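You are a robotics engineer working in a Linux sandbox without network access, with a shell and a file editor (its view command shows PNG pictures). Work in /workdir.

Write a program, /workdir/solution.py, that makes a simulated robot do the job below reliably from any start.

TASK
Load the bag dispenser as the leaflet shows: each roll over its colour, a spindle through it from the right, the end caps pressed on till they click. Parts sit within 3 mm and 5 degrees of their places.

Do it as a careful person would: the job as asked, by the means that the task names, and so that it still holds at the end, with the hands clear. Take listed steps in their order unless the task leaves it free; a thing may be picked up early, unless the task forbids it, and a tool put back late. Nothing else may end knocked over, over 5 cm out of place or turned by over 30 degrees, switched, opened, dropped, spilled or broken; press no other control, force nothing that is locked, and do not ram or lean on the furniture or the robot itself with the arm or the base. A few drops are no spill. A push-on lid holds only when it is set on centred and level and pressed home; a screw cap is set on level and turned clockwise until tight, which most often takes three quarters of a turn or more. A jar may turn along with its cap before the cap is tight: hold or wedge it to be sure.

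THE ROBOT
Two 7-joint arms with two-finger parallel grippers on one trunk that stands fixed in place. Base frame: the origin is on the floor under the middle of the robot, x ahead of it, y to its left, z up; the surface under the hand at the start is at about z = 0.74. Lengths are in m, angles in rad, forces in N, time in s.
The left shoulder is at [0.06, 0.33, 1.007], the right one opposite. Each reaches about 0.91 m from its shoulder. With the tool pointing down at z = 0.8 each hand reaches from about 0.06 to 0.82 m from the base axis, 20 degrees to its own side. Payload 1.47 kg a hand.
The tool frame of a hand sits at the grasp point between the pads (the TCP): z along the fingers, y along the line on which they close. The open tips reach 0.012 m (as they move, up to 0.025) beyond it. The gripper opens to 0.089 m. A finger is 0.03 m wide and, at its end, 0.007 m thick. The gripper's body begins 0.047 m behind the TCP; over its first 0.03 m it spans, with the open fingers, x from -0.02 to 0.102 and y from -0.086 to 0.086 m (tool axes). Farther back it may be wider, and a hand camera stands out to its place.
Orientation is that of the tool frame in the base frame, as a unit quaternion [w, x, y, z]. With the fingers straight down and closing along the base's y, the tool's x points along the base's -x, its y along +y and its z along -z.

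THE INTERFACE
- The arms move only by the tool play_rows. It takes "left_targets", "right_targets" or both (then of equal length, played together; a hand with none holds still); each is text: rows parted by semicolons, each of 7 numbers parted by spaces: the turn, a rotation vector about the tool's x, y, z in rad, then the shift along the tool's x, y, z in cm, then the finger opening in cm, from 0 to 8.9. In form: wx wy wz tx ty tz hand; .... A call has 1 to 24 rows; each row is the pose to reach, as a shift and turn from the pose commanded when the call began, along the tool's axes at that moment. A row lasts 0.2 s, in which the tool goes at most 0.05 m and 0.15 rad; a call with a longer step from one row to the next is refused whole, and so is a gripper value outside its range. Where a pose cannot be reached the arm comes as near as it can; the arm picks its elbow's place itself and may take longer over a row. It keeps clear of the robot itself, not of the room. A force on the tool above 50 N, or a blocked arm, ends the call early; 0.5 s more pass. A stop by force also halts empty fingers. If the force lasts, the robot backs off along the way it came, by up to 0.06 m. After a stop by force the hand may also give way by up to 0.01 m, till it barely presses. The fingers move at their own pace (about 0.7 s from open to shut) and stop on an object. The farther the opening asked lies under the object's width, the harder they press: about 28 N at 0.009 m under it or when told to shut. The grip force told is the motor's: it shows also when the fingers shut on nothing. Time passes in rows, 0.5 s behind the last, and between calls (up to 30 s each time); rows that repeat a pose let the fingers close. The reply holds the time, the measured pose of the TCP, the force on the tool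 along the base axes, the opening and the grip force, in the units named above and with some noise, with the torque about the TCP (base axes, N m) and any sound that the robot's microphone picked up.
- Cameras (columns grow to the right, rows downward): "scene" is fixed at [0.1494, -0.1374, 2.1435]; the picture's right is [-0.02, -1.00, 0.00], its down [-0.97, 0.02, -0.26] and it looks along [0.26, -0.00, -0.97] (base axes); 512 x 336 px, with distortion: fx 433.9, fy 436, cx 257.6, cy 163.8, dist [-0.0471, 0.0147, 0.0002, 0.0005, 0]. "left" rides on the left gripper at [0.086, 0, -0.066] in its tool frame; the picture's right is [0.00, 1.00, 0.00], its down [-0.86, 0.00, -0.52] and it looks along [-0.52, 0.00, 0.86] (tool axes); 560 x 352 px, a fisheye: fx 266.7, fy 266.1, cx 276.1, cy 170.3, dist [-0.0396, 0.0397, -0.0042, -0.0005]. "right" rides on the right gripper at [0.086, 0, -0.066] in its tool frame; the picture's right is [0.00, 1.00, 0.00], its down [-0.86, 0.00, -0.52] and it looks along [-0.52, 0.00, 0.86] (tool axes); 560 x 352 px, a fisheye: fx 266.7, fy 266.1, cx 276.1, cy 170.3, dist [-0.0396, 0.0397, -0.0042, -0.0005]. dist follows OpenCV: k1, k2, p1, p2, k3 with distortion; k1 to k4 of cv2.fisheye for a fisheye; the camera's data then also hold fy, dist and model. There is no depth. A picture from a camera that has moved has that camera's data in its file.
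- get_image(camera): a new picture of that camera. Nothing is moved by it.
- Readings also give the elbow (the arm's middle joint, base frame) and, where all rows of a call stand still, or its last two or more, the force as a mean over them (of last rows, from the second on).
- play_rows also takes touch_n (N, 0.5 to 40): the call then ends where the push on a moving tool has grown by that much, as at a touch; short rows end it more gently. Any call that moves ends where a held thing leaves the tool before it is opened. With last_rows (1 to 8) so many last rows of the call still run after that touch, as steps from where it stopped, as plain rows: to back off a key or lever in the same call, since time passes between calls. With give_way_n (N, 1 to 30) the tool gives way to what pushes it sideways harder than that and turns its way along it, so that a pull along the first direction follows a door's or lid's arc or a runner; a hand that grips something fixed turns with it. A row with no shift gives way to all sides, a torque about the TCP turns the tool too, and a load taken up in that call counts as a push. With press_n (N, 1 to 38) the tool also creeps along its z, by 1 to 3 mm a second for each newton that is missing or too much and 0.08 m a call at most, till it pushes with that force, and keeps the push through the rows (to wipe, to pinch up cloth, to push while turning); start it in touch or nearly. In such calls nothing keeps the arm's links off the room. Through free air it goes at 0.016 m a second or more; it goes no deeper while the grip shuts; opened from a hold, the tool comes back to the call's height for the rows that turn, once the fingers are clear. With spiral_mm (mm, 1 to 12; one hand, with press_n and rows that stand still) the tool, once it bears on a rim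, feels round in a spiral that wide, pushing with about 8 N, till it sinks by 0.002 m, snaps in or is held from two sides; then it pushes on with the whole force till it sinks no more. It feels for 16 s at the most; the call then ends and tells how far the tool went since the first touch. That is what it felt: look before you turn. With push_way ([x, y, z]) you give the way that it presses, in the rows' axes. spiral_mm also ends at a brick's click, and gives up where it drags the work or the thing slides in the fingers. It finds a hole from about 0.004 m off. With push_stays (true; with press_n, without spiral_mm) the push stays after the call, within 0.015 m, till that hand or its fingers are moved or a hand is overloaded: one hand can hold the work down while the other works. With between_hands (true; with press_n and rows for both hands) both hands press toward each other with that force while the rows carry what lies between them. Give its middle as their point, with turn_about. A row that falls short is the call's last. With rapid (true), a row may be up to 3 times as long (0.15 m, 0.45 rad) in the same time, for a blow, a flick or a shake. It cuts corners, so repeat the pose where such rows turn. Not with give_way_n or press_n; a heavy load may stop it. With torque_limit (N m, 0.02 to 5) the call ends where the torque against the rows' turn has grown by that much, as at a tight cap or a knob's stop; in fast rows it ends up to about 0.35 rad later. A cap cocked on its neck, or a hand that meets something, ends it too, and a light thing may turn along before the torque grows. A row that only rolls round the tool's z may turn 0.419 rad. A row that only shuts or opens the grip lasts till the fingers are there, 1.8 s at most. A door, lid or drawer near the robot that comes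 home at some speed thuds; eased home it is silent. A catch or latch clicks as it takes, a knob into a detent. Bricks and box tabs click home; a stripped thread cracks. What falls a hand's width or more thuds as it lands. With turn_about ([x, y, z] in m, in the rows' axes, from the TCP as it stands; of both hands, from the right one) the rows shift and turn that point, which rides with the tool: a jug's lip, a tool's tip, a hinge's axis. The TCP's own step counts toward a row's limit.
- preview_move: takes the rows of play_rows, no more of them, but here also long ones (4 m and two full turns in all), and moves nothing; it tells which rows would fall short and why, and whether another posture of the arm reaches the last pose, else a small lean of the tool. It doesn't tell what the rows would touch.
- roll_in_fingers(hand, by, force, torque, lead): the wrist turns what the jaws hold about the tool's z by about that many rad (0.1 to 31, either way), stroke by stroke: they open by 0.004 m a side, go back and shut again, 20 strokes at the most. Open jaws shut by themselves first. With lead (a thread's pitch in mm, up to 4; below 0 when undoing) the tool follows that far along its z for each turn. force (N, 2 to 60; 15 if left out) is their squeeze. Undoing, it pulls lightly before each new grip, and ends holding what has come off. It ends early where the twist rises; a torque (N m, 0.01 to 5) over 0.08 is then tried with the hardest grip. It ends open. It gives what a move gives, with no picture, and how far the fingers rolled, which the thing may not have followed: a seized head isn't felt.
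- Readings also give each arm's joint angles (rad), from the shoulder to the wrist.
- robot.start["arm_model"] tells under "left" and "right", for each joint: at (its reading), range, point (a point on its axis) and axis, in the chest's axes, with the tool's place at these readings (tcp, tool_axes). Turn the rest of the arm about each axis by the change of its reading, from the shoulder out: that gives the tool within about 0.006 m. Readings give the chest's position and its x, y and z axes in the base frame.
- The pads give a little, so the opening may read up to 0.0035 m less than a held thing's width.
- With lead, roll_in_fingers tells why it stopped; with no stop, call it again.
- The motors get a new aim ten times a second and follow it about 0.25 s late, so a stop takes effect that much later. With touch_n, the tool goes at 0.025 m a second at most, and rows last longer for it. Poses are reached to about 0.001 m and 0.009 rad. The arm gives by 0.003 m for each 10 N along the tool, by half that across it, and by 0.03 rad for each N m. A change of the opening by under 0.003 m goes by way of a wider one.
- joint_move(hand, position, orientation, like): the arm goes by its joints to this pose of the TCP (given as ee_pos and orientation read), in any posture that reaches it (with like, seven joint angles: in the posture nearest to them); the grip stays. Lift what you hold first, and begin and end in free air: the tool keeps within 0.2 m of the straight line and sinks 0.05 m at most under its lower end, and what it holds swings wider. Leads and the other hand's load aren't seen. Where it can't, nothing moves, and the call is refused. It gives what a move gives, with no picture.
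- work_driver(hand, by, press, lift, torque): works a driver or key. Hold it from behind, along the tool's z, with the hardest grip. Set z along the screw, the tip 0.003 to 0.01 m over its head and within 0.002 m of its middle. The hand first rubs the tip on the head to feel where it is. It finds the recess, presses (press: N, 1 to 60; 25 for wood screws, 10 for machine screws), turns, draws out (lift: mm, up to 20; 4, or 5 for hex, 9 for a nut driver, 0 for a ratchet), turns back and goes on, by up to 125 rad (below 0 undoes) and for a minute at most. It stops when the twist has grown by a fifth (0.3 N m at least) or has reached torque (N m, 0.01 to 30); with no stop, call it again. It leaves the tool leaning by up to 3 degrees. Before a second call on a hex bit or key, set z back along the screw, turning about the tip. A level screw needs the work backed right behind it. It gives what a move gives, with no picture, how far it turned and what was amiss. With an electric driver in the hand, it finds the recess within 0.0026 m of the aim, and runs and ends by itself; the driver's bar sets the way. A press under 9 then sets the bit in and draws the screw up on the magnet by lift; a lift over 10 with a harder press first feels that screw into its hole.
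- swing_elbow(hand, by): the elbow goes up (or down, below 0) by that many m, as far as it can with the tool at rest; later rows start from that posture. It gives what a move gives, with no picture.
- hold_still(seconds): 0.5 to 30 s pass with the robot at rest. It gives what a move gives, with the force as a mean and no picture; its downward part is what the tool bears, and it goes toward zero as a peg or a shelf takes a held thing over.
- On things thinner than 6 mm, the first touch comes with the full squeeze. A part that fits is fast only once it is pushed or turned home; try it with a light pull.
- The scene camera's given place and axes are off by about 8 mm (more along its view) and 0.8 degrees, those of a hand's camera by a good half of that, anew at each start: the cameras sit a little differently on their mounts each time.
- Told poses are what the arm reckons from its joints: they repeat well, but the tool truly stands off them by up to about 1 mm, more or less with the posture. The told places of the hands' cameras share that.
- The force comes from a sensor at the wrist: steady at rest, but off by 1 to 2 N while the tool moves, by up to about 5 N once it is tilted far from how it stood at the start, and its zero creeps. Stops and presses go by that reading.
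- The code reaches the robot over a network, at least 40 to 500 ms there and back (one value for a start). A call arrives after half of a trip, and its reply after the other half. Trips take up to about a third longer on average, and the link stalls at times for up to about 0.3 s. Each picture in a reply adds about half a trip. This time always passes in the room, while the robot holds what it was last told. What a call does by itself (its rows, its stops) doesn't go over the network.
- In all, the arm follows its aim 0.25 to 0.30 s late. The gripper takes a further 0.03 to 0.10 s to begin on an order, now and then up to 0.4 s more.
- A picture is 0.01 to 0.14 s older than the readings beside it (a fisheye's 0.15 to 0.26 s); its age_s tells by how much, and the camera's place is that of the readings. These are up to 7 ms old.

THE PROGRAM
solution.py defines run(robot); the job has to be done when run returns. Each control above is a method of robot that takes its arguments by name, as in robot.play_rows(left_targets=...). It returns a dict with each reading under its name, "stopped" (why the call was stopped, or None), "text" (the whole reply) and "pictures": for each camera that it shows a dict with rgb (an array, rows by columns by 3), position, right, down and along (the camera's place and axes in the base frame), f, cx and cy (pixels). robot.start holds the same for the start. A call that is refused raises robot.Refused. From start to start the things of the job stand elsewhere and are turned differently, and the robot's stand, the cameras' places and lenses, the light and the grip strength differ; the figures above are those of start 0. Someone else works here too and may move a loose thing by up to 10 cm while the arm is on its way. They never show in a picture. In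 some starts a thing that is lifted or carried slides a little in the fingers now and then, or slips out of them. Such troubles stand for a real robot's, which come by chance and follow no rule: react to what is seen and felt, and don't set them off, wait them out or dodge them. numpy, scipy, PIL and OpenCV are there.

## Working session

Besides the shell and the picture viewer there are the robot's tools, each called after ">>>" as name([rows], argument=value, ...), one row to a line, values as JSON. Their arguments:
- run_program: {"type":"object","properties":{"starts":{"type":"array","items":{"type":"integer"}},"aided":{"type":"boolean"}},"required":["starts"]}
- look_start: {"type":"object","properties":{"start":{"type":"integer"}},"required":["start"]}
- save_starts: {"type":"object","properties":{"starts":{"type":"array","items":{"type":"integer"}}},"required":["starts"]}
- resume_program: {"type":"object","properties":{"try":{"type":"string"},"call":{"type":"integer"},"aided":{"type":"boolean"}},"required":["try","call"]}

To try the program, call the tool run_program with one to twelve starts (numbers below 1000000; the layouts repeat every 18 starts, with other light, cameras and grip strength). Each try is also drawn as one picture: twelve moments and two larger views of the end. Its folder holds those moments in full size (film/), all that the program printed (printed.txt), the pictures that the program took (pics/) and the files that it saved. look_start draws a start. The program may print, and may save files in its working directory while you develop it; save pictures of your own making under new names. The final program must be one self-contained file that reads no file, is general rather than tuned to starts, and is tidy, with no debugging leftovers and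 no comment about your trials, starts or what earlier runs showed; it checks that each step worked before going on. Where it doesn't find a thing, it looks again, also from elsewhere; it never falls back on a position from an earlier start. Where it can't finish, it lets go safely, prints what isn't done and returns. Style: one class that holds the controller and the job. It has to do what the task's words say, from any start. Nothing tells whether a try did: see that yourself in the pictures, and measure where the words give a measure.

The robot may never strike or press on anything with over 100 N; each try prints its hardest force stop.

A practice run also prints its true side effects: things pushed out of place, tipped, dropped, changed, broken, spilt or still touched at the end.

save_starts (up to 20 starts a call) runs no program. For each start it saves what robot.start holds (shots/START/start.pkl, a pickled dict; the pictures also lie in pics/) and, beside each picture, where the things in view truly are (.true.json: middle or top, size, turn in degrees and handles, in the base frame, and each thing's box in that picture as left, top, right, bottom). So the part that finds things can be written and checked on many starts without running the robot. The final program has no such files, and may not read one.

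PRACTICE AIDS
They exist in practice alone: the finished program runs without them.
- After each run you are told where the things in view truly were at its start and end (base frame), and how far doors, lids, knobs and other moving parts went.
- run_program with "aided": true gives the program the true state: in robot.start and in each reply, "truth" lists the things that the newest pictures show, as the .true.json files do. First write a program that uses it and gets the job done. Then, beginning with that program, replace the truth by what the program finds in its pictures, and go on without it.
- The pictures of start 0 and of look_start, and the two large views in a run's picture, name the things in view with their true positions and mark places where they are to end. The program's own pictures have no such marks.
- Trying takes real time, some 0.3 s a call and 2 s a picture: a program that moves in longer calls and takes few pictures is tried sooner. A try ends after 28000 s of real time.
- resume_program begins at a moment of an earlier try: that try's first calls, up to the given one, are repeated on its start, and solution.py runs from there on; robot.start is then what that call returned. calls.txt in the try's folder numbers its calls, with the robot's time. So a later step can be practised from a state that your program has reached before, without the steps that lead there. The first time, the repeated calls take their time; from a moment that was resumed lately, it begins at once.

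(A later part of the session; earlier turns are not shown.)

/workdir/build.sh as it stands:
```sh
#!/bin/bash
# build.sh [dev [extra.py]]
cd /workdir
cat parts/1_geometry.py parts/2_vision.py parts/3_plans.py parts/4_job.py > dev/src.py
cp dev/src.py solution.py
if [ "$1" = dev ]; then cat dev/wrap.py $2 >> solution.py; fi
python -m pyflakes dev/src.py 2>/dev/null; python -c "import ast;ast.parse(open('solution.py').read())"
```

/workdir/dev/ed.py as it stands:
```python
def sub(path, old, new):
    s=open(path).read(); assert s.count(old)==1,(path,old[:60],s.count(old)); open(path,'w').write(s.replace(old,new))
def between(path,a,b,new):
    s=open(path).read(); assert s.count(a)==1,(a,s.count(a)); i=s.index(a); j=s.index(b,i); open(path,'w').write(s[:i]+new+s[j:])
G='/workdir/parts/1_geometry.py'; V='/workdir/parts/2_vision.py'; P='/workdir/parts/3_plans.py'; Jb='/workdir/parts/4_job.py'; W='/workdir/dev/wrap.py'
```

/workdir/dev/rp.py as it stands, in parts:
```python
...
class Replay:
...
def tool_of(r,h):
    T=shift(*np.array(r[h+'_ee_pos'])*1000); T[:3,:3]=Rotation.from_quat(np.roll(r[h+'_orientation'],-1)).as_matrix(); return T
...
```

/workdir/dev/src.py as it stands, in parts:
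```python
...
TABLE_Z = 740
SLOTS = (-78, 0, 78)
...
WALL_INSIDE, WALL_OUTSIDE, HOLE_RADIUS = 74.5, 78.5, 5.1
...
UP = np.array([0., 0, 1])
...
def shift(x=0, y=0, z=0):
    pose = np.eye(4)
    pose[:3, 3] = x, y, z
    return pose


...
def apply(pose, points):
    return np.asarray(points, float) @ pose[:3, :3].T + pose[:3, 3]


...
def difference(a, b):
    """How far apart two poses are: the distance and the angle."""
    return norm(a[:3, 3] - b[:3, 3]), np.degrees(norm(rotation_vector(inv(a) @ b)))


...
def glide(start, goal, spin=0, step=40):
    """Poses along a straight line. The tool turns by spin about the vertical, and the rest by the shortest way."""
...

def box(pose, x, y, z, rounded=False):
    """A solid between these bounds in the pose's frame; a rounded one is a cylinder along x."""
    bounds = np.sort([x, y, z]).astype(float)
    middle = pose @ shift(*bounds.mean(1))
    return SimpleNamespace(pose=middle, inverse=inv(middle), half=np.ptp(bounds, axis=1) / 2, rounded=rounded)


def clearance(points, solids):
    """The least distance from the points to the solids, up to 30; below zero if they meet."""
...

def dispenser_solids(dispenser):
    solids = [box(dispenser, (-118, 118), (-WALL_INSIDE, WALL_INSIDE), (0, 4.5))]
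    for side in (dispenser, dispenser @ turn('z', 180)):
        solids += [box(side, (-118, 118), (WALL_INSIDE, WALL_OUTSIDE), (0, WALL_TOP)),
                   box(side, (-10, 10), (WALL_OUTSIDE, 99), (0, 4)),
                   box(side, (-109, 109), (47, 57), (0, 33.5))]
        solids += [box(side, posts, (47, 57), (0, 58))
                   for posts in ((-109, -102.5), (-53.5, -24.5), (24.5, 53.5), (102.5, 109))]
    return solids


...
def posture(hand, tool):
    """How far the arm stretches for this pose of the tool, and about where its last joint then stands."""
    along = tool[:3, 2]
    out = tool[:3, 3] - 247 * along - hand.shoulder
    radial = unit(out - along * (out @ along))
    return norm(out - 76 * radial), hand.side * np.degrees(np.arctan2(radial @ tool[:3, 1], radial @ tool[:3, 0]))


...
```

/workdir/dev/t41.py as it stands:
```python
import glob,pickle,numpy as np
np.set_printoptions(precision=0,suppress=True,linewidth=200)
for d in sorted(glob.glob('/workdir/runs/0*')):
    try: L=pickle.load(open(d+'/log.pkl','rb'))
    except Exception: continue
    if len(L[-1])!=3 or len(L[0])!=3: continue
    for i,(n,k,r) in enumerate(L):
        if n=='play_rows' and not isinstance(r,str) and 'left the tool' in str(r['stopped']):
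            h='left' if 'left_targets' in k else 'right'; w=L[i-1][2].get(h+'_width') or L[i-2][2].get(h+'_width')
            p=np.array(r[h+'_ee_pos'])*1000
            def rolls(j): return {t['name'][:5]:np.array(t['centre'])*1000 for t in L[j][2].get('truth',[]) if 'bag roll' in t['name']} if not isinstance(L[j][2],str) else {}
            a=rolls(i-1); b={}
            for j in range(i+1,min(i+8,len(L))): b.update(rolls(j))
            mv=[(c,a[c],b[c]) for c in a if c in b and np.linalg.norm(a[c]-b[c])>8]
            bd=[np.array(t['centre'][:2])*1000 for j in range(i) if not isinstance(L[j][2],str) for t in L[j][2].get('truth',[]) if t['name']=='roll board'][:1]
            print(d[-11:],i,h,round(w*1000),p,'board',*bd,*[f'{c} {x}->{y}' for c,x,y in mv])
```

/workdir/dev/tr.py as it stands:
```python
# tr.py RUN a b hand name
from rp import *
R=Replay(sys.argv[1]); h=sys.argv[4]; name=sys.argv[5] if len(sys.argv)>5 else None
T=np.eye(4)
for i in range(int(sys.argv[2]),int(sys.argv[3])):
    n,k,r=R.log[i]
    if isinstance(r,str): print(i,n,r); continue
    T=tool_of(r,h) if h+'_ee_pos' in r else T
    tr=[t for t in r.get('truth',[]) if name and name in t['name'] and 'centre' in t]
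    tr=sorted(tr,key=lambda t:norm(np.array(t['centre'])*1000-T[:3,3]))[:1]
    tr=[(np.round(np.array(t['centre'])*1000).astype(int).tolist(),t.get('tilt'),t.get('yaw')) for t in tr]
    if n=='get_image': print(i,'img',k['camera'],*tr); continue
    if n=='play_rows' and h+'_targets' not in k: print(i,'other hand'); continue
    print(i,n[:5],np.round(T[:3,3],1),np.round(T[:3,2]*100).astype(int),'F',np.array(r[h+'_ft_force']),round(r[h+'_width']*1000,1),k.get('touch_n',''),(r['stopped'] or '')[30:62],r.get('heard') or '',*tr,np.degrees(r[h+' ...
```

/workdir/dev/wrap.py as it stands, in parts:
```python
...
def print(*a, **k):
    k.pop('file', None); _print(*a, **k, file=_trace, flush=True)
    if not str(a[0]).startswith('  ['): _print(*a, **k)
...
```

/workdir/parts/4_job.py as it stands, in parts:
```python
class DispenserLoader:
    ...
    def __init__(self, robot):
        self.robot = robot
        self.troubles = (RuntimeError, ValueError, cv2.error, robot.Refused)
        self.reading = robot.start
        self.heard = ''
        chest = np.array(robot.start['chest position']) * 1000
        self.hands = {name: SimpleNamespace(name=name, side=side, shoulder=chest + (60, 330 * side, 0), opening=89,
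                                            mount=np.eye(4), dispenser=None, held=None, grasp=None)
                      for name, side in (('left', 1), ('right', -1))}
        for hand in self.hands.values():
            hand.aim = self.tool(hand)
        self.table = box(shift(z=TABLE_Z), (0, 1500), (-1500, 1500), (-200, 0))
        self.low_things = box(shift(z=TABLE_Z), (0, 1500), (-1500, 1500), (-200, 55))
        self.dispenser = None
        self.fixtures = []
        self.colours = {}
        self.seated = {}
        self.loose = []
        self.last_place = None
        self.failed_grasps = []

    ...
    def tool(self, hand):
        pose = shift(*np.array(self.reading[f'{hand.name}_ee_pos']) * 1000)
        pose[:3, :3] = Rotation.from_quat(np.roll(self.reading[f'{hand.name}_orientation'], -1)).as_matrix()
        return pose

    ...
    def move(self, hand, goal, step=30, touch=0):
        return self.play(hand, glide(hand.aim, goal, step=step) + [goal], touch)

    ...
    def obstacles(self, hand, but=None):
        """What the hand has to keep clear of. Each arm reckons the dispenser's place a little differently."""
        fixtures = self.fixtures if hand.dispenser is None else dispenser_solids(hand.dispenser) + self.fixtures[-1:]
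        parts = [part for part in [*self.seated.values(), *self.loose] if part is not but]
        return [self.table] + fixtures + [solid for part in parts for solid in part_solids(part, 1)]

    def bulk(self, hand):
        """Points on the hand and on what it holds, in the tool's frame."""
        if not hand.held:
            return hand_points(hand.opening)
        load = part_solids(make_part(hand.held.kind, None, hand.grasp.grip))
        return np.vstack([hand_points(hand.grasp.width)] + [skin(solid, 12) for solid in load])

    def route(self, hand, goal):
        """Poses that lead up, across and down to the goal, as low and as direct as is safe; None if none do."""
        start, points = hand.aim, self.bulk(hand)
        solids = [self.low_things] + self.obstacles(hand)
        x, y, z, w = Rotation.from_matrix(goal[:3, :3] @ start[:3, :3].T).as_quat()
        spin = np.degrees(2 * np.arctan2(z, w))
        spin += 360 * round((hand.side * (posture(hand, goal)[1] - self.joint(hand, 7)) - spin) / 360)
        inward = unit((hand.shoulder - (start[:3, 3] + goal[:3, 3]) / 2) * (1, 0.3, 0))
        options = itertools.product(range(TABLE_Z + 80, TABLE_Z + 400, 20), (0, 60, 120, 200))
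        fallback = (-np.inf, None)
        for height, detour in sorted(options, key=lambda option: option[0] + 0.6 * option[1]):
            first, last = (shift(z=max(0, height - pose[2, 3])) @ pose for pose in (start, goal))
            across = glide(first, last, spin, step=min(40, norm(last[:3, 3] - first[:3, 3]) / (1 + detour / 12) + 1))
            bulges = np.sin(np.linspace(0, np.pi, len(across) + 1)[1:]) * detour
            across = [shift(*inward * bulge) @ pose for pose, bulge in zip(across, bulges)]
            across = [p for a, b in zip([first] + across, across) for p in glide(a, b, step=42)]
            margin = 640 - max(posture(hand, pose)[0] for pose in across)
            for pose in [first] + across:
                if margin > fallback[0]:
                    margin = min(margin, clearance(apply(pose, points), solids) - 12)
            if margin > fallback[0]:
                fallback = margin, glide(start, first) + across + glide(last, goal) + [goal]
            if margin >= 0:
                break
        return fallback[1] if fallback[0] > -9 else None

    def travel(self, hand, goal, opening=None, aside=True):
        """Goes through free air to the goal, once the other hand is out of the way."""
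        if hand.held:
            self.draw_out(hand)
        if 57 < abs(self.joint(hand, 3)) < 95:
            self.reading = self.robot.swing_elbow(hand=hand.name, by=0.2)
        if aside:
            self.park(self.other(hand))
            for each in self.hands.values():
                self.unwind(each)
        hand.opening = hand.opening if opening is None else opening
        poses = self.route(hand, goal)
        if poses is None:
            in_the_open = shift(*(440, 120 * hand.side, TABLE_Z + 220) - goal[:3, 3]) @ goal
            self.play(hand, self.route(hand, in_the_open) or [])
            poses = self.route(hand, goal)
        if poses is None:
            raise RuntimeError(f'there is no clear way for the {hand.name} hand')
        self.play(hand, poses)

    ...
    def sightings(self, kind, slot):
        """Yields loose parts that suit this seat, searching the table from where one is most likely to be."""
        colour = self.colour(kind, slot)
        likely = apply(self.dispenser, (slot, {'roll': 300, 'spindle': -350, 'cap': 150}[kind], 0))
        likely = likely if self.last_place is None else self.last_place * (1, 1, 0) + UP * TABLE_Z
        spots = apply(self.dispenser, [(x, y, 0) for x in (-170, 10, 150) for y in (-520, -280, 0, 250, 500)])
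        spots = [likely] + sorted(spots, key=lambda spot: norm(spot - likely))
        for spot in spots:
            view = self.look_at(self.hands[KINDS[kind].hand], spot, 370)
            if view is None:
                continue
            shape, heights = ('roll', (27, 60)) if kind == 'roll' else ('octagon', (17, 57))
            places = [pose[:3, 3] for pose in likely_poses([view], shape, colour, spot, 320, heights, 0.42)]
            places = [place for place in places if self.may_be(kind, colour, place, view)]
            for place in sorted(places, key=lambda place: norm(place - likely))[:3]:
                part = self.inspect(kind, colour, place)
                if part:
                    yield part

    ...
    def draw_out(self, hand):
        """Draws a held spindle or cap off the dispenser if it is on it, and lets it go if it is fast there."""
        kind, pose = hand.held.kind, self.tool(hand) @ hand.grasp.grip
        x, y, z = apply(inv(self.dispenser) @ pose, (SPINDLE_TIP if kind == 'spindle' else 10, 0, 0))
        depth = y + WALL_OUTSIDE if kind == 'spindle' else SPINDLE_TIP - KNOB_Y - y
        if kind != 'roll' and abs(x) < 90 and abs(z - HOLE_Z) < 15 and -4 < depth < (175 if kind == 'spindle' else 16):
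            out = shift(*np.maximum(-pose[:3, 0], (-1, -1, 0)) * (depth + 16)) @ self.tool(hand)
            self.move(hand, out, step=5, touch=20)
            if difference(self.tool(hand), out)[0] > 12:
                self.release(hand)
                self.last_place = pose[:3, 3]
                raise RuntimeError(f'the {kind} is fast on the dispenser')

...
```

```bash
cd /workdir/dev && python tr.py 022_start108 298 310 left cap; python tr.py 022_start108 30 62 left roll
```

```text
298 play_ [495.3 -32.1 826.4] [  6 -41 -91] F [-0.2 -0.3  0.3] 40.0    ([482, -86, 797], 90, 1.0) 
299 img left ([482, -86, 797], 90, 1.0)
300 play_ [496.5 -42.6 804.1] [  5 -41 -91] F [-0.2 -0.5  0.4] 40.0    ([482, -86, 797], 90, 1.0) 
301 play_ [498.7 -57.4 772.4] [  6 -41 -91] F [-0.3 -0.6  0.6] 40.0 5   ([501, -81, 753], 90, 92.0) 
302 play_ [498.6 -57.4 772.6] [  6 -41 -91] F [-0.3 -0.3  0.8] 26.0    ([501, -81, 753], 90, 104.0) 
303 play_ [431.2  37.7 823.4] [  0 -34 -94] F [ 0.  -0.5  0.5] 26.0    ([432, 19, 795], 50, -98.0) 
304 play_ [431.   37.6 785.8] [  0 -34 -94] F [ 0.1 -0.5  0.7] 26.0 4  the force on the tool changed b  ([432, 18, 757], 50, -98.0) 
305 play_ [430.9  36.2 785.7] [  0 -34 -94] F [-0.2 -0.6  0.4] 28.8    ([433, 8, 750], 0, -91.0) 
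306 play_ [430.9  36.2 785.7] [  0 -34 -94] F [-0.4 -0.6  0.4] 39.7    ([433, 8, 750], 0, -91.0) 
307 play_ [431.   56.9 842. ] [  0 -34 -94] F [-0.3 -0.8  0.4] 39.7    ([433, 8, 750], 0, -91.0) 
308 play_ [ 466.2   78.2 1009.2] [   0    0 -100] F [-0.6 -0.4  0.2] 88.7    ([482, -87, 797], 90, -180.0) 
309 img left ([482, -87, 797], 90, -180.0)
30 play_ [648.6 127.  945.8] [   0    0 -100] F [0.  0.3 0.3] 88.7    ([682, 132, 769], 90, -15.0) 
31 img left ([682, 132, 769], 90, -15.0)
32 play_ [654.7  82.9 945.7] [   0    1 -100] F [-0.1  0.4  0.1] 88.7    ([682, 132, 769], 90, -15.0) 
33 img left ([682, 132, 769], 90, -15.0)
34 play_ [597.9 124.  829.9] [ 17  63 -76] F [-0.3  0.3  0. ] 63.9    ([606, 152, 769], 90, -15.0) 
35 img left ([606, 152, 769], 90, -15.0)
36 play_ [603.8 140.6 811.6] [ 17  63 -76] F [-0.3  0.2  0. ] 63.9    ([606, 152, 769], 90, -15.0) 
37 play_ [609.2 163.2 785. ] [ 17  63 -76] F [-0.5  0.3  0. ] 63.9 5   ([606, 152, 769], 90, -15.0) 
38 play_ [609.7 162.7 784.8] [ 17  63 -76] F [-0.2  0.   0.1] 47.1    ([606, 153, 769], 90, 165.0) 
39 play_ [ 539.4 -108.3  880. ] [-34 -55 -76] F [-0.3  0.1 -1.2] 47.1    ([545, -99, 865], 90, -11.0) 
40 play_ [ 638.3 -180.8  867.6] [  0 -65 -76] F [ 0.1  0.  -1.2] 47.1    ([638, -170, 852], 90, -11.0) 
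41 img left ([638, -169, 852], 90, -12.0)
42 play_ [ 639.8 -184.7  866.4] [  0 -65 -76] F [ 0.1 -0.1 -1.2] 47.1    ([639, -174, 850], 90, 21.0) 
43 play_ [ 639.7 -184.7  866.3] [  0 -65 -76] F [ 0.  -0.1 -1.3] 47.1    ([639, -174, 850], 90, 20.0) 
44 play_ [ 640.5 -185.4  812.8] [  1 -65 -76] F [ 0.4 -0.4  0.5] 47.1 4 the force on the tool changed by  ([640, -174, 797], 90, 0.0) 
45 play_ [ 640.6 -185.4  814.2] [  1 -65 -76] F [ 0.1 -0.2 -1.2] 47.1    ([640, -174, 798], 90, 0.0) 
46 play_ [ 640.1 -182.2  814.5] [  1 -65 -76] F [-0.3 -0.5 -1. ] 47.1 3 the force on the tool changed by  ([640, -171, 799], 90, 9.0) 
47 play_ [ 641.1 -184.9  814.4] [  1 -65 -76] F [ 0.  -0.1 -1.3] 47.1    ([641, -174, 798], 90, 2.0) 
48 play_ [ 641.7 -190.1  814.4] [  1 -65 -76] F [-0.5  0.8 -0.6] 47.1 3 the force on the tool changed by  ([641, -179, 799], 90, -2.0) 
49 play_ [ 639.7 -186.3  813.9] [  1 -65 -76] F [ 0.1 -0.1 -1.2] 47.1    ([639, -175, 798], 90, 3.0) 
50 play_ [ 641.2 -186.4  813.8] [  1 -65 -76] F [ 0.2 -0.5 -1.3] 47.1 3 the force on the tool changed by  ([641, -175, 798], 90, -9.0) 
51 play_ [ 640.3 -186.   814.1] [  1 -66 -76] F [ 0.1  0.  -1.2] 47.1    ([640, -175, 798], 90, -6.0) 
52 play_ [ 635.1 -185.7  814.6] [  1 -66 -76] F [ 1.1 -0.6 -0.9] 47.1 3 the force on the tool changed by  ([635, -175, 799], 90, 9.0) 
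53 play_ [ 637.7 -186.6  814.1] [  1 -65 -76] F [-0.1  0.  -1.2] 47.1    ([637, -175, 798], 90, -72.0) 
54 play_ [ 637.8 -186.4  814.1] [  1 -65 -76] F [ 0.2  0.  -1.2] 47.1    ([637, -175, 798], 90, -71.0) 
55 play_ [ 638.5 -186.7  812.9] [  0 -65 -76] F [ 0.1 -0.1  4.2] 47.1 8   ([638, -176, 797], 90, -1.0) 
56 play_ [ 638.6 -186.9  813.1] [  0 -65 -76] F [ 0.2 -0.6  0.8] 47.1    ([638, -176, 797], 90, -24.0) 
57 play_ [ 638.6 -186.8  813. ] [  0 -65 -76] F [0.1 0.  0.1] 49.6    ([638, -176, 797], 90, 180.0) 
58 play_ [ 638.6 -186.9  813.1] [  0 -65 -76] F [ 0.2 -0.1  0.2] 63.5    ([638, -176, 797], 90, 180.0) 
59 play_ [ 639.3 -147.4  858.7] [  0 -65 -76] F [ 0.  -0.5  0.1] 63.5    ([638, -176, 797], 90, 180.0) 
60 play_ [ 617.7 -150.2  918.1] [ 19 -17 -97] F [0.4 0.5 0. ] 88.7    ([638, -176, 797], 90, 180.0) 
61 img left ([638, -176, 797], 90, 180.0)
```

```bash
cd /workdir/dev && cat > e50.py <<'EOF'
from ed import *
sub(G, '''def box(pose, x, y, z, rounded=False):''', '''def connect(poses):
    """Poses along straight lines from the first of these through the others."""
    return [pose for a, b in zip(poses, poses[1:]) if max(difference(a, b)) > 0.01 for pose in glide(a, b, step=42)]


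def box(pose, x, y, z, rounded=False):''')
sub(G, '''def dispenser_solids(dispenser):''', '''def table_solid(height=0):
    """The table, and the room over it up to that height."""
    return box(shift(z=TABLE_Z), (0, 1500), (-1500, 1500), (-200, height))


def dispenser_solids(dispenser):''')
sub(Jb, '''        self.table = box(shift(z=TABLE_Z), (0, 1500), (-1500, 1500), (-200, 0))
        self.low_things = box(shift(z=TABLE_Z), (0, 1500), (-1500, 1500), (-200, 55))
''', '''        self.table, self.low_things = table_solid(), table_solid(55)
''')
between(Jb, '''            across = [shift(*inward * bulge) @ pose for pose, bulge in zip(across, bulges)]
''', '''    def travel(self''', '''            across = [first] + connect([first] + [shift(*inward * bulge) @ pose for pose, bulge in zip(across, bulges)])
            margin = 640 - max(posture(hand, pose)[0] for pose in across[1:] or [last])
            for pose in across:
                if margin > fallback[0]:
                    margin = min(margin, clearance(apply(pose, points), solids) - 12)
            if margin > fallback[0]:
                fallback = margin, across
            if margin >= 0:
                break
        margin, across = fallback
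        if margin > -9 and hand.held and hand.held.kind == 'roll':
            across = self.keep_low(hand, across)
        return connect([start, *across, goal]) + [goal] if margin > -9 else None

    def keep_low(self, hand, way):
        """Sinks the first part of a way as far as is safe, so that a roll which slips doesn't fall far."""
        unseen_rolls = len(SLOTS) - sum(part.kind == 'roll' for part in [hand.held, *self.seated.values(), *self.loose])
        solids = [self.low_things if unseen_rolls else table_solid(30)] + self.obstacles(hand)
        points, sink, low = self.bulk(hand), way[0][2, 3] - hand.aim[2, 3], []
        for leg in zip(way, way[1:]):
            while sink > 0 and min(clearance(apply(shift(z=-sink) @ pose, points), solids) for pose in leg) < 12:
                sink = max(0, sink - 5)
            low += [shift(z=-sink) @ pose for pose in leg]
        return low

''')
sub(Jb, '''        likely = apply(self.dispenser, (slot, {'roll': 300, 'spindle': -350, 'cap': 150}[kind], 0))''',
 '''        likely = apply(self.dispenser, (slot, {'roll': 300, 'spindle': -350, 'cap': 150}[kind], 0))''')
EOF
python e50.py; cd ..; grep -n "def route" -A 50 parts/4_job.py
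```

```text
107:    def route(self, hand, goal):
108-        """Poses that lead up, across and down to the goal, as low and as direct as is safe; None if none do."""
109-        start, points = hand.aim, self.bulk(hand)
110-        solids = [self.low_things] + self.obstacles(hand)
111-        x, y, z, w = Rotation.from_matrix(goal[:3, :3] @ start[:3, :3].T).as_quat()
112-        spin = np.degrees(2 * np.arctan2(z, w))
113-        spin += 360 * round((hand.side * (posture(hand, goal)[1] - self.joint(hand, 7)) - spin) / 360)
114-        inward = unit((hand.shoulder - (start[:3, 3] + goal[:3, 3]) / 2) * (1, 0.3, 0))
115-        options = itertools.product(range(TABLE_Z + 80, TABLE_Z + 400, 20), (0, 60, 120, 200))
116-        fallback = (-np.inf, None)
117-        for height, detour in sorted(options, key=lambda option: option[0] + 0.6 * option[1]):
118-            first, last = (shift(z=max(0, height - pose[2, 3])) @ pose for pose in (start, goal))
119-            across = glide(first, last, spin, step=min(40, norm(last[:3, 3] - first[:3, 3]) / (1 + detour / 12) + 1))
120-            bulges = np.sin(np.linspace(0, np.pi, len(across) + 1)[1:]) * detour
121-            across = [first] + connect([first] + [shift(*inward * bulge) @ pose for pose, bulge in zip(across, bulges)])
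122-            margin = 640 - max(posture(hand, pose)[0] for pose in across[1:] or [last])
123-            for pose in across:
124-                if margin > fallback[0]:
125-                    margin = min(margin, clearance(apply(pose, points), solids) - 12)
126-            if margin > fallback[0]:
127-                fallback = margin, across
128-            if margin >= 0:
129-                break
130-        margin, across = fallback
131-        if margin > -9 and hand.held and hand.held.kind == 'roll':
132-            across = self.keep_low(hand, across)
133-        return connect([start, *across, goal]) + [goal] if margin > -9 else None
134-
135-    def keep_low(self, hand, way):
136-        """Sinks the first part of a way as far as is safe, so that a roll which slips doesn't fall far."""
137-        unseen_rolls = len(SLOTS) - sum(part.kind == 'roll' for part in [hand.held, *self.seated.values(), *self.loose])
138-        solids = [self.low_things if unseen_rolls else table_solid(30)] + self.obstacles(hand)
139-        points, sink, low = self.bulk(hand), way[0][2, 3] - hand.aim[2, 3], []
140-        for leg in zip(way, way[1:]):
141-            while sink > 0 and min(clearance(apply(shift(z=-sink) @ pose, points), solids) for pose in leg) < 12:
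142-                sink = max(0, sink - 5)
143-            low += [shift(z=-sink) @ pose for pose in leg]
144-        return low
145-
146-    def travel(self, hand, goal, opening=None, aside=True):
147-        """Goes through free air to the goal, once the other hand is out of the way."""
148-        if hand.held:
149-            self.draw_out(hand)
150-        if 57 < abs(self.joint(hand, 3)) < 95:
151-            self.reading = self.robot.swing_elbow(hand=hand.name, by=0.2)
152-        if aside:
153-            self.park(self.other(hand))
154-            for each in self.hands.values():
155-                self.unwind(each)
156-        hand.opening = hand.opening if opening is None else opening
157-        poses = self.route(hand, goal)
```

```bash
cd /workdir/dev && cat > e51.py <<'EOF'
from ed import *
sub(Jb, '''        """Yields loose parts that suit this seat, searching the table from where one is most likely to be."""
        colour = self.colour(kind, slot)
        likely = apply(self.dispenser, (slot, {'roll': 300, 'spindle': -350, 'cap': 150}[kind], 0))
''', '''        """Yields loose parts that suit this seat, searching the table from where one is most likely to be.
        Caps by the wall come first, since they are hard to take once there is a cap over them."""
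        colour = self.colour(kind, slot)
        likely = apply(self.dispenser, (slot, {'roll': 300, 'spindle': -350, 'cap': 110}[kind], 0))
''')
sub(Jb, '''            for place in sorted(places, key=lambda place: norm(place - likely))[:3]:
''', '''            places.sort(key=lambda place: norm((place - likely) @ self.dispenser[:3, :2] * (1, 3)))
            for place in places[:3]:
''')
sub(Jb, '''        """Draws a held spindle or cap off the dispenser if it is on it, and lets it go if it is fast there."""
        kind, pose = hand.held.kind, self.tool(hand) @ hand.grasp.grip
''', '''        """Draws a held spindle or cap off the dispenser if it is on it, and lets it go if it is fast there.
        A cap that lay by the wall is drawn out from under the spindles' tips."""
        kind, pose = hand.held.kind, self.tool(hand) @ hand.grasp.grip
        x, y, z = apply(inv(self.dispenser), pose[:3, 3])
        if kind == 'cap' and abs(x) < 110 and WALL_OUTSIDE < y < 120 and z < 30:
            self.move(hand, shift(*self.dispenser[:3, 1] * (120 - y) + 6 * UP) @ hand.aim, step=10)
''')
EOF
python e51.py; cd ..; awk 'length>120' parts/*; ./build.sh dev; grep -n "def draw_out" -A 22 parts/4_job.py
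```

```text
531:    def draw_out(self, hand):
532-        """Draws a held spindle or cap off the dispenser if it is on it, and lets it go if it is fast there.
533-        A cap that lay by the wall is drawn out from under the spindles' tips."""
534-        kind, pose = hand.held.kind, self.tool(hand) @ hand.grasp.grip
535-        x, y, z = apply(inv(self.dispenser), pose[:3, 3])
536-        if kind == 'cap' and abs(x) < 110 and WALL_OUTSIDE < y < 120 and z < 30:
537-            self.move(hand, shift(*self.dispenser[:3, 1] * (120 - y) + 6 * UP) @ hand.aim, step=10)
538-        x, y, z = apply(inv(self.dispenser) @ pose, (SPINDLE_TIP if kind == 'spindle' else 10, 0, 0))
539-        depth = y + WALL_OUTSIDE if kind == 'spindle' else SPINDLE_TIP - KNOB_Y - y
540-        if kind != 'roll' and abs(x) < 90 and abs(z - HOLE_Z) < 15 and -4 < depth < (175 if kind == 'spindle' else 16):
541-            out = shift(*np.maximum(-pose[:3, 0], (-1, -1, 0)) * (depth + 16)) @ self.tool(hand)
542-            self.move(hand, out, step=5, touch=20)
543-            if difference(self.tool(hand), out)[0] > 12:
544-                self.release(hand)
545-                self.last_place = pose[:3, 3]
546-                raise RuntimeError(f'the {kind} is fast on the dispenser')
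547-
548-    def approach(self, hand, goals):
549-        """Brings the held part to where its way to the best goal starts, and returns that goal."""
550-        goal = self.best_goal(hand, hand.grasp, goals, self.obstacles(hand), slack=0.8)[0]
551-        if goal is None:
552-            raise RuntimeError(f'the {hand.held.kind} cannot be brought to its place in this grip')
553-        self.travel(hand, shift(*-goal.way) @ goal.pose @ inv(hand.grasp.grip))
```

>>> run_program(starts=[126,106,67], aided=true)

```text
start 126: the program ran to its end; ended at 671 s after 411 calls; force stops 0; side effects: none; picture: runs/023_start126/film.png
truly, at the start (base frame, m): green bag roll middle [0.681, 0.132, 0.769], turned -15.0 degrees; spindle middle [0.395, -0.456, 0.761], turned 6.0 degrees; black bag roll middle [0.531, 0.173, 0.769], turned -15.0 degrees; spindle middle [0.455, -0.45, 0.761], turned 6.0 degrees; blue bag roll middle [0.606, 0.153, 0.769], turned -15.0 degrees; spindle middle [0.513, -0.444, 0.761], turned -174.0 degrees; end cap middle [0.483, 0.013, 0.753], turned 53.0 degrees; end cap middle [0.501, -0.081, 0.753], turned 92.0 degrees; end cap middle [0.529, 0.038, 0.753], turned 80.0 degrees; spindle rest middle [0.453, -0.442, 0.752], turned -84.0 degrees; dispenser leaflet middle [0.806, -0.23, 0.873], turned -95.0 degrees
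truly, at the end (base frame, m): green bag roll middle [0.483, -0.175, 0.797], turned -180.0 degrees; spindle middle [0.638, -0.18, 0.797], turned -180.0 degrees; black bag roll middle [0.56, -0.176, 0.797], turned 1.0 degrees; spindle middle [0.483, -0.18, 0.797], turned 0.0 degrees; blue bag roll middle [0.638, -0.175, 0.797], turned -179.0 degrees; spindle middle [0.56, -0.18, 0.797], turned -180.0 degrees; end cap middle [0.56, -0.086, 0.797], turned -180.0 degrees; end cap middle [0.483, -0.086, 0.797], turned 180.0 degrees; end cap middle [0.638, -0.086, 0.797], turned 180.0 degrees; yellow cloth middle [0.372, 0.586, 0.757], its own corners [[0.291, 0.613, 0.741], [0.308, 0.533, 0.741], [0.489, 0.538, 0.741], [0.344, 0.66, 0.769]], 28% lying open; spindle rest middle [0.453, -0.442, 0.752], turned -85.0 degrees; pink cloth middle [0.542, 0.588, 0.759], its own corners [[0.475, 0.647, 0.741], [0.534, 0.601, 0.741], [0.563, 0.47, 0.741], [0.502, 0.645, 0.753]], 22% lying open; squeegee strip middle [0.525, -0.615, 0.747], turned -2.0 degrees; hair comb middle [0.525, -0.66, 0.754], turned 2.0 degrees; front castor middle [0.652, -0.609, 0.747], turned 3.0 degrees; front castor middle [0.65, -0.657, 0.747], turned -5.0 degrees
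The dispenser is loaded.
calls 412 pictures 100 cpu 56

start 106: the program ran to its end; ended at 569 s after 369 calls; force stops 0; side effects: none; picture: runs/023_start106/film.png
truly, at the start (base frame, m): green bag roll middle [0.66, 0.144, 0.769], turned -11.0 degrees; spindle middle [0.413, -0.374, 0.761], turned 27.0 degrees; black bag roll middle [0.507, 0.175, 0.769], turned -11.0 degrees; spindle middle [0.466, -0.347, 0.761], turned 27.0 degrees; blue bag roll middle [0.584, 0.159, 0.769], turned -11.0 degrees; spindle middle [0.518, -0.32, 0.761], turned -153.0 degrees; end cap middle [0.4, -0.037, 0.753], turned 68.0 degrees; end cap middle [0.475, 0.041, 0.753], turned 121.0 degrees; end cap middle [0.665, 0.003, 0.753], turned 87.0 degrees; roll board middle [0.584, 0.159, 0.744], turned -101.0 degrees; spindle rest middle [0.462, -0.34, 0.752], turned -63.0 degrees
truly, at the end (base frame, m): green bag roll middle [0.483, -0.126, 0.797], turned 0.0 degrees; spindle middle [0.482, -0.13, 0.797], turned 0.0 degrees; black bag roll middle [0.561, -0.126, 0.797], turned 0.0 degrees; spindle middle [0.56, -0.13, 0.797], turned 0.0 degrees; blue bag roll middle [0.638, -0.125, 0.797], turned 180.0 degrees; spindle middle [0.639, -0.13, 0.797], turned 0.0 degrees; end cap middle [0.482, -0.036, 0.797], turned 0.0 degrees; end cap middle [0.639, -0.036, 0.797], turned 0.0 degrees; end cap middle [0.56, -0.036, 0.797], turned 0.0 degrees; yellow cloth middle [0.372, 0.636, 0.757], its own corners [[0.291, 0.663, 0.741], [0.308, 0.583, 0.741], [0.489, 0.588, 0.741], [0.344, 0.71, 0.769]], 28% lying open; squeegee strip middle [0.525, -0.565, 0.747], turned -2.0 degrees; hair comb middle [0.525, -0.61, 0.754], turned 2.0 degrees; pink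 cloth middle [0.542, 0.638, 0.759], its own corners [[0.475, 0.697, 0.741], [0.534, 0.651, 0.741], [0.563, 0.52, 0.741], [0.501, 0.695, 0.753]], 22% lying open; spindle rest middle [0.46, -0.341, 0.752], turned -63.0 degrees; front castor middle [0.652, -0.559, 0.747], turned 3.0 degrees; front castor middle [0.65, -0.607, 0.747], turned -5.0 degrees
The dispenser is loaded.
calls 370 pictures 95 cpu 51

start 67: the program ran to its end; ended at 737 s after 358 calls; force stops 0; side effects: none; picture: runs/023_start67/film.png
truly, at the start (base frame, m): green bag roll middle [0.716, 0.157, 0.769], turned 21.0 degrees; spindle middle [0.586, -0.492, 0.761], turned 3.0 degrees; black bag roll middle [0.57, 0.101, 0.769], turned 21.0 degrees; spindle middle [0.646, -0.489, 0.761], turned 3.0 degrees; blue bag roll middle [0.643, 0.129, 0.769], turned 21.0 degrees; spindle middle [0.705, -0.486, 0.761], turned -177.0 degrees; end cap middle [0.417, -0.093, 0.753], turned 59.0 degrees; end cap middle [0.588, -0.01, 0.753], turned 92.0 degrees; end cap middle [0.547, -0.074, 0.753], turned 124.0 degrees; roll board middle [0.643, 0.129, 0.744], turned -69.0 degrees
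truly, at the end (base frame, m): green bag roll middle [0.532, -0.176, 0.797], turned 0.0 degrees; spindle middle [0.532, -0.181, 0.797], turned 180.0 degrees; black bag roll middle [0.611, -0.176, 0.797], turned 179.0 degrees; spindle middle [0.611, -0.181, 0.797], turned 0.0 degrees; blue bag roll middle [0.688, -0.176, 0.797], turned 0.0 degrees; spindle middle [0.689, -0.181, 0.797], turned 0.0 degrees; end cap middle [0.611, -0.086, 0.797], turned 0.0 degrees; end cap middle [0.689, -0.086, 0.797], turned 180.0 degrees; end cap middle [0.532, -0.086, 0.797], turned 6.0 degrees; yellow cloth middle [0.422, 0.585, 0.757], its own corners [[0.342, 0.613, 0.741], [0.358, 0.533, 0.741], [0.54, 0.538, 0.741], [0.394, 0.66, 0.769]], 28% lying open; pink cloth middle [0.592, 0.588, 0.759], its own corners [[0.525, 0.647, 0.741], [0.584, 0.601, 0.741], [0.613, 0.469, 0.741], [0.552, 0.645, 0.753]], 22% lying open; squeegee strip middle [0.575, -0.615, 0.747], turned -2.0 degrees; hair comb middle [0.575, -0.66, 0.754], turned 2.0 degrees; spindle rest middle [0.646, -0.481, 0.752], turned -86.0 degrees; front castor middle [0.702, -0.609, 0.747], turned 3.0 degrees; front castor middle [0.7, -0.657, 0.747], turned -5.0 degrees
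The dispenser is loaded.
calls 359 pictures 95 cpu 57
```

```bash
cd /workdir/dev && python sm.py 023; python t41.py | tail -4; python - <<'EOF'
from rp import *
for run in ('023_start126','023_start106','023_start67'):
    R=Replay(run); print(run)
    for i,(n,k,r) in enumerate(R.log[:135]):
        if n=='play_rows' and 'left_targets' in k and not isinstance(r,str) and abs(r['left_width']-0.047)<0.002 and k['left_targets'].count(';')>8 and 'touch_n' not in k:
            prev=next(l[2] for l in R.log[i-1::-1] if l[0]!='get_image'); T=tool_of(prev,'left')
            rows=np.array([[float(v) for v in row.split()] for row in k['left_targets'].split(';')])
            P=apply(T,rows[:,3:6]*10); print(i,T[:3,3].round(),' '.join(f'{p[0]:.0f},{p[1]:.0f},{p[2]:.0f}' for p in P))
EOF
```

```text
== 023_start106
    The dispenser is loaded.
    calls 370 pictures 95 cpu 51
    rol@27:bed | rol@60:bed | rol@94:bed | spi@134:A 149 -1 | spi@166:A 148 -1 | spi@194:A 148 -2 | cap@232: | cap@268: | cap@297: | bed  swings 5
== 023_start126
    The dispenser is loaded.
    calls 412 pictures 100 cpu 56
    rol@28:bed | rol@63:bed | rol@96:bed | spi@135:A 149 1 | spi@166:A 149 13 12 15 16 14 A 149 1 | spi@222:A 149 16 16 16 15 15 A 148 16 A 148 1 | cap@298: | cap@330: | cap@358: |   swings 3
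== 023_start67
    The dispenser is loaded.
    calls 359 pictures 95 cpu 57
    rol@28:bed | rol@62:bed | rol@96:bed | spi@138:A 148 1 | spi@170:A 149 0 | spi@199:A 149 8 179 A 149 0 | cap@252: | cap@282: | cap@310: |   swings 3
013_start29 103 left 47 [587. 154. 880.] board [525. 207.] green [604. 204. 769.]->[526. 194. 769.]
017_start56 120 left 47 [606.  -0. 880.] board [596. 113.] green [675. 102. 769.]->[549.  68. 769.]
020_start67 107 left 47 [662.  87. 880.] board [643. 129.] green [715. 157. 769.]->[990. 104. 764.]
020_start71 40 left 47 [592. 164. 880.] board [580. 229.]
023_start126
40 [609. 161. 784.] 609,161,824 585,152,824 585,152,839 562,143,839 562,143,844 540,133,844 519,124,844 499,114,844 481,103,844 466,93,844 452,82,844 442,70,844 434,58,844 429,46,844 427,33,844 428,19,844 432,5,844 440,-10,844 450,-25,844 463,-41,844 463,-41,869 479,-57,869 479,-57,874 497,-74,874
74 [532. 175. 777.] 532,175,817 535,136,817 538,98,817 541,59,817 545,20,816 545,20,839 545,20,861 548,-19,861 548,-19,866 551,-58,866 554,-96,866 557,-135,866 561,-174,866 561,-174,859 561,-174,859
107 [683. 132. 778.] 683,132,818 673,118,818 664,103,818 654,88,818 645,74,818 635,59,818 626,44,818 616,30,818 607,15,818 597,0,818 588,-14,818 578,-29,818 578,-29,848 569,-44,848 569,-44,863 559,-58,863 559,-58,868 550,-73,868 540,-88,868 531,-102,868 521,-117,868 512,-132,868 502,-146,868 493,-161,868
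023_start106
38 [587. 169. 784.] 587,169,823 582,157,823 577,146,823 571,135,823 571,135,833 567,123,833 567,123,838 562,112,838 559,100,838 559,100,843 556,88,843 554,76,843 552,64,843 552,52,843 553,40,843 554,27,843 557,14,843 561,1,843 561,1,868 566,-12,868 566,-12,873 571,-25,873 578,-38,873 585,-52,873
72 [510. 173. 777.] 511,173,817 517,136,817 523,98,817 530,61,817 530,61,842 530,61,867 536,24,867 542,-13,867 549,-51,867 555,-88,867 561,-125,867 561,-125,859 561,-125,859
105 [663. 142. 777.] 663,142,817 643,113,817 623,83,817 603,54,817 603,54,842 603,54,867 583,24,867 563,-6,867 544,-35,867 524,-65,867 504,-95,867 484,-124,867 484,-124,859 484,-124,859
023_start67
39 [639. 123. 788.] 639,123,828 645,85,828 650,47,828 656,10,828 655,10,853 655,10,878 661,-28,878 666,-66,879 672,-104,879 677,-142,879 683,-180,879 683,-180,872 683,-180,872
73 [565. 110. 783.] 565,111,813 565,111,843 558,98,843 551,85,843 545,72,843 539,59,843 534,46,843 530,32,843 528,18,843 526,4,843 526,-10,843 527,-25,843 530,-39,843 530,-39,868 534,-55,868 534,-55,873 540,-70,873 547,-86,873 555,-102,873 564,-118,874 574,-134,874 585,-151,874 596,-168,874 607,-184,874
109 [709. 172. 777.] 709,172,817 691,139,817 673,106,817 655,73,817 637,40,816 619,7,816 619,7,841 619,7,866 601,-27,866 583,-60,866 565,-93,866 547,-126,866 529,-159,866 529,-159,859 529,-159,859
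```

```bash
cd /workdir/dev && python sm.py 023_start126 'calibrate|aim_spindle|measure_held .*right|advance .*right' | cut -c1-170; python tr.py 023_start126 182 222 right spindle
```

```text
== 023_start126
  [1-15] calibrate ['right'] [ 561.1 -176.1  739.8] -0.07 mount [ 5.2 -2.9  6.3] [-0.8 -0.3 -0.6] (0.3s)
  [15-28] calibrate ['left'] [ 560.9 -174.4  740.1] 0.67 mount [ 1.5  4.1 -6.7] [-0.1  0.3 -0.6] (0.3s)
  [151-152] measure_held ['right'] grip [-9.7  0.  20.3] axis [-168.2    0.    61.2] | err [ 0.3 -2.1 -0. ] yaw 6.8 tilt 90 (0.1s)
  [154-156] aim_spindle ['right'] grip [-9.7  0.  20.3] axis [-168.6    0.4   60. ] | err [ 0.4 -2.1  0.5] yaw 29.8 tilt 91 (0.2s)
  [157-158] advance ['right'] 148.88 (0.0s)
  [158-159] advance ['right', -24] 24.08 (0.0s)
  [160-161] advance ['right', 3] 1.48 (0.0s)
  [180-181] measure_held ['right'] grip [-9.9  0.  20. ] axis [-168.2    0.    61.2] | err [ 0.3 -1.  -0.5] yaw 17.7 tilt 90 (0.1s)
  [182-184] aim_spindle ['right'] grip [-9.9 -0.  20. ] axis [-169.     0.1   59.1] | err [ 0.2 -1.2  0.6] yaw -24.3 tilt 90 (0.2s)
  [185-186] advance ['right'] 148.93 (0.0s)
  [186-187] advance ['right', -24] 24.02 (0.0s)
  [189-190] advance ['right', 3] 13.42 (0.0s)
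  [190-191] advance ['right', -24] 20.82 (0.0s)
  [193-194] advance ['right', 3] 11.97 (0.0s)
  [194-195] advance ['right', -24] 24.27 (0.0s)
  [197-198] advance ['right', 3] 15.49 (0.0s)
  [198-199] advance ['right', -24] 23.19 (0.0s)
  [200-201] advance ['right', 3] 15.53 (0.0s)
  [201-202] advance ['right', -24] 24.13 (0.0s)
  [203-204] advance ['right', 3] 13.83 (0.0s)
  [204-205] advance ['right', -24] 23.33 (0.0s)
  [205-206] advance ['right'] 177.23 (0.0s)
  [206-207] measure_held ['right'] grip [-9.9 -0.  20. ] axis [-169.     0.1   59.1] | err [ 0.1 -0.9  2.2] yaw -86.5 tilt 92 (0.1s)
  [209-213] aim_spindle ['right'] grip [-9.9 -0.  20. ] axis [-167.9   -1.4   62.1] | err [ 0.9 -1.4 -0.2] yaw 85.0 tilt 91 (0.4s)
  [214-215] advance ['right'] 149.04 (0.0s)
  [215-216] advance ['right', -24] 24.24 (0.0s)
  [216-217] advance ['right', 3] 0.84 (0.0s)
  [236-237] measure_held ['right'] grip [-10.9   0.6  17.9] axis [-168.2   -0.    61.2] | err [ 0.6 -1.5  0.7] yaw -3.0 tilt 91 (0.2s)
  [238-240] aim_spindle ['right'] grip [-10.9   0.6  17.9] axis [-168.     0.6   61.7] | err [ 0.4 -1.4 -0. ] yaw -6.9 tilt 91 (0.2s)
  [241-242] advance ['right'] 148.73 (0.0s)
  [242-243] advance ['right', -24] 23.43 (0.0s)
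  [244-245] advance ['right', 3] 16.03 (0.0s)
  [245-246] advance ['right', -24] 23.33 (0.0s)
  [248-249] advance ['right', 3] 15.71 (0.0s)
  [249-250] advance ['right', -24] 24.11 (0.0s)
  [252-253] advance ['right', 3] 15.55 (0.0s)
  [253-254] advance ['right', -24] 23.55 (0.0s)
  [255-256] advance ['right', 3] 15.42 (0.0s)
  [256-257] advance ['right', -24] 23.52 (0.0s)
  [258-259] advance ['right', 3] 15.44 (0.0s)
  [259-260] advance ['right', -24] 23.84 (0.0s)
  [260-261] advance ['right'] 176.63 (0.0s)
  [261-262] measure_held ['right'] grip [-10.5   1.3  18.7] axis [-168.     0.6   61.7] | err [-0.9 -1.4  1.5] yaw -30.9 tilt 91 (0.1s)
  [264-266] aim_spindle ['right'] grip [-10.5   1.3  18.7] axis [-167.3   -0.4   63.5] | err [-0.9 -1.2 -0.2] yaw -48.2 tilt 92 (0.2s)
  [268-269] advance ['right'] 148.22 (0.0s)
  [269-270] advance ['right', -24] 23.62 (0.0s)
  [272-273] advance ['right', 3] 15.72 (0.0s)
  [273-274] advance ['right', -24] 23.32 (0.0s)
  [274-275] advance ['right'] 176.42 (0.0s)
  [275-276] measure_held ['right'] grip [-10.2   1.1  19. ] axis [-167.3   -0.4   63.5] | err [ 0.6 -1.3  1.1] yaw -66.3 tilt 92 (0.1s)
  [277-281] aim_spindle ['right'] grip [-10.2   1.1  19. ] axis [-166.3   -0.3   66.3] | err [-0.4 -1.7 -0.4] yaw -50.2 tilt 91 (0.4s)
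  [282-283] advance ['right'] 148.03 (0.0s)
  [283-284] advance ['right', -24] 24.43 (0.0s)
  [285-286] advance ['right', 3] 0.93 (0.0s)
182 play_ [ 560.7 -457.7  813.9] [  0  33 -94] F [ 0.2 -0.2 -0.5] 26.0    ([561, -356, 798], 90, 24.0) 
183 img right ([561, -356, 798], 90, 24.0)
184 play_ [ 560.8 -457.6  814.7] [  0  33 -94] F [-0.1 -0.2 -0.4] 26.0    ([561, -356, 799], 90, 24.0) 
185 play_ [ 559.8 -430.   814.4] [  1  33 -94] F [ 0.7  0.3 -0.6] 26.0 5   ([559, -328, 799], 91, 64.0) 
186 play_ [ 560.4 -305.1  813.9] [  0  33 -94] F [ 1.6 -0.3 -0.6] 26.0 8   ([559, -203, 798], 91, 76.0) 
187 play_ [ 560.4 -305.3  813.9] [  1  33 -94] F [ 1.4  0.2 -0.7] 26.0    ([560, -204, 798], 91, 76.0) 
188 play_ [ 560.2 -305.4  814.1] [  1  33 -94] F [ 2.5 -0.6 -2.7] 26.0    ([560, -204, 798], 91, 80.0) 
189 play_ [ 560.3 -294.5  814.1] [  0  33 -95] F [ 2.4 -0.5 -2.1] 26.0 5  the force on the tool changed b  ([559, -193, 798], 91, 53.0) 
190 play_ [ 560.3 -301.9  814. ] [  0  33 -94] F [ 3.8  2.2 -2.8] 26.0    ([559, -200, 798], 91, 57.0) 
191 play_ [ 559.8 -303.9  813.6] [  0  34 -94] F [ 4.5  2.1 -3.6] 26.0    ([560, -202, 798], 90, 34.0) 
192 play_ [ 559.8 -304.2  814. ] [  0  34 -94] F [ 4.4  2.2 -4.1] 26.0    ([560, -202, 798], 91, 81.0) 
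193 play_ [ 560.4 -293.3  813.6] [  0  35 -94] F [ 2.8  0.9 -2.7] 26.0 5  the force on the tool changed b  ([560, -191, 798], 90, 72.0) 
194 play_ [ 560.2 -305.6  814.3] [  0  34 -94] F [ 3.2  1.8 -3.9] 26.0    ([560, -203, 798], 91, 88.0) 
195 play_ [ 559.7 -305.6  815.2] [  0  32 -95] F [ 2.5  0.5 -3. ] 26.0    ([560, -204, 797], 92, 92.0) 
196 play_ [ 559.9 -305.7  815.3] [  0  32 -95] F [ 3.2  0.9 -3.1] 26.0    ([560, -204, 797], 92, 88.0) 
197 play_ [ 560.5 -296.3  815.1] [  0  31 -95] F [ 1.2 -1.  -3.2] 26.0 5  the force on the tool changed b  ([559, -195, 797], 92, 82.0) 
198 play_ [ 560.5 -304.   815.2] [  0  31 -95] F [ 2.3  1.5 -3.2] 26.0    ([559, -203, 797], 92, 84.0) 
199 play_ [ 559.5 -305.3  814.8] [  0  33 -95] F [ 0.4  1.  -3.7] 26.0    ([560, -204, 798], 91, 76.0) 
200 play_ [ 559.8 -296.6  814.5] [  0  33 -95] F [ 0.2 -1.6 -3.8] 26.0 5  the force on the tool changed b  ([561, -195, 797], 91, 78.0) 
201 play_ [ 559.8 -305.2  814.4] [  1  33 -94] F [-0.5  0.1 -3.3] 26.0    ([561, -204, 798], 91, 90.0) 
202 play_ [ 560.7 -305.2  814.7] [  0  33 -94] F [ 2.2 -0.1 -4.3] 26.0    ([559, -204, 798], 91, 91.0) 
203 play_ [ 560.7 -294.9  814.2] [  0  33 -94] F [ 1.7  0.5 -3.7] 26.0 5  the force on the tool changed b  ([559, -193, 798], 91, 85.0) 
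204 play_ [ 561.1 -304.4  815.1] [  0  33 -94] F [ 3.   2.1 -3.8] 26.0    ([559, -203, 797], 92, 107.0) 
205 play_ [ 560.1 -458.3  815.9] [  0  33 -94] F [ 0.   0.  -0.8] 26.0    ([559, -357, 798], 92, 87.0) 
206 img right ([559, -357, 798], 92, 87.0)
207 play_ [ 560.2 -457.9  815.9] [  0  33 -94] F [-0.1 -0.1 -0.4] 26.0    ([560, -356, 798], 92, 87.0) 
208 play_ [ 560.3 -458.1  814.6] [  0  33 -94] F [-0.4 -0.1 -0.5] 26.0    ([560, -356, 797], 92, 87.0) 
209 play_ [ 560.4 -457.2  815.6] [  0  32 -95] F [-0.2 -0.1 -1. ] 26.0    ([561, -356, 797], 92, 96.0) 
210 img right ([560, -356, 797], 92, 95.0)
211 play_ [ 560.  -457.9  814.4] [  0  34 -94] F [-0.2  0.  -0.5] 26.0    ([559, -356, 798], 91, 95.0) 
212 img right ([559, -356, 798], 91, 95.0)
213 play_ [ 561.  -457.9  814.4] [  0  35 -94] F [-0.2  0.  -0.6] 26.0    ([560, -356, 799], 91, 74.0) 
214 play_ [ 560.5 -430.4  814.6] [  0  35 -94] F [-0.1  0.1 -1. ] 26.0 5   ([560, -328, 799], 90, 96.0) 
215 play_ [ 560.9 -305.6  814.2] [  0  35 -94] F [ 0.1 -0.7 -3.2] 26.0 8   ([559, -204, 798], 91, 98.0) 
216 play_ [ 561.  -282.2  813.7] [  0  35 -94] F [-0.1 -2.2 -4.3] 26.0 5  the force on the tool changed b  ([560, -180, 798], 90, 101.0) 
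217 play_ [ 561.1 -282.1  813.8] [  0  35 -94] F [-0.3 -0.1  0. ] 28.8    ([560, -180, 797], 90, -180.0) 
218 play_ [ 561.  -282.2  813.7] [  0  35 -94] F [0.1 0.1 0.2] 42.0    ([560, -180, 797], 90, -180.0) 
219 play_ [ 560.8 -303.7  870.1] [  0  35 -94] F [ 0.2 -0.2 -0.2] 42.0    ([560, -180, 797], 90, -180.0) 
220 play_ [ 556.3 -255.9  894.2] [   0    0 -100] F [-0.3  0.  -0.2] 88.8    ([560, -180, 797], 90, -180.0) 
221 img right ([560, -180, 797], 90, -180.0)
```

```bash
cd /workdir && ./build.sh dev dev/inject.py
```

```text
(no output)
```

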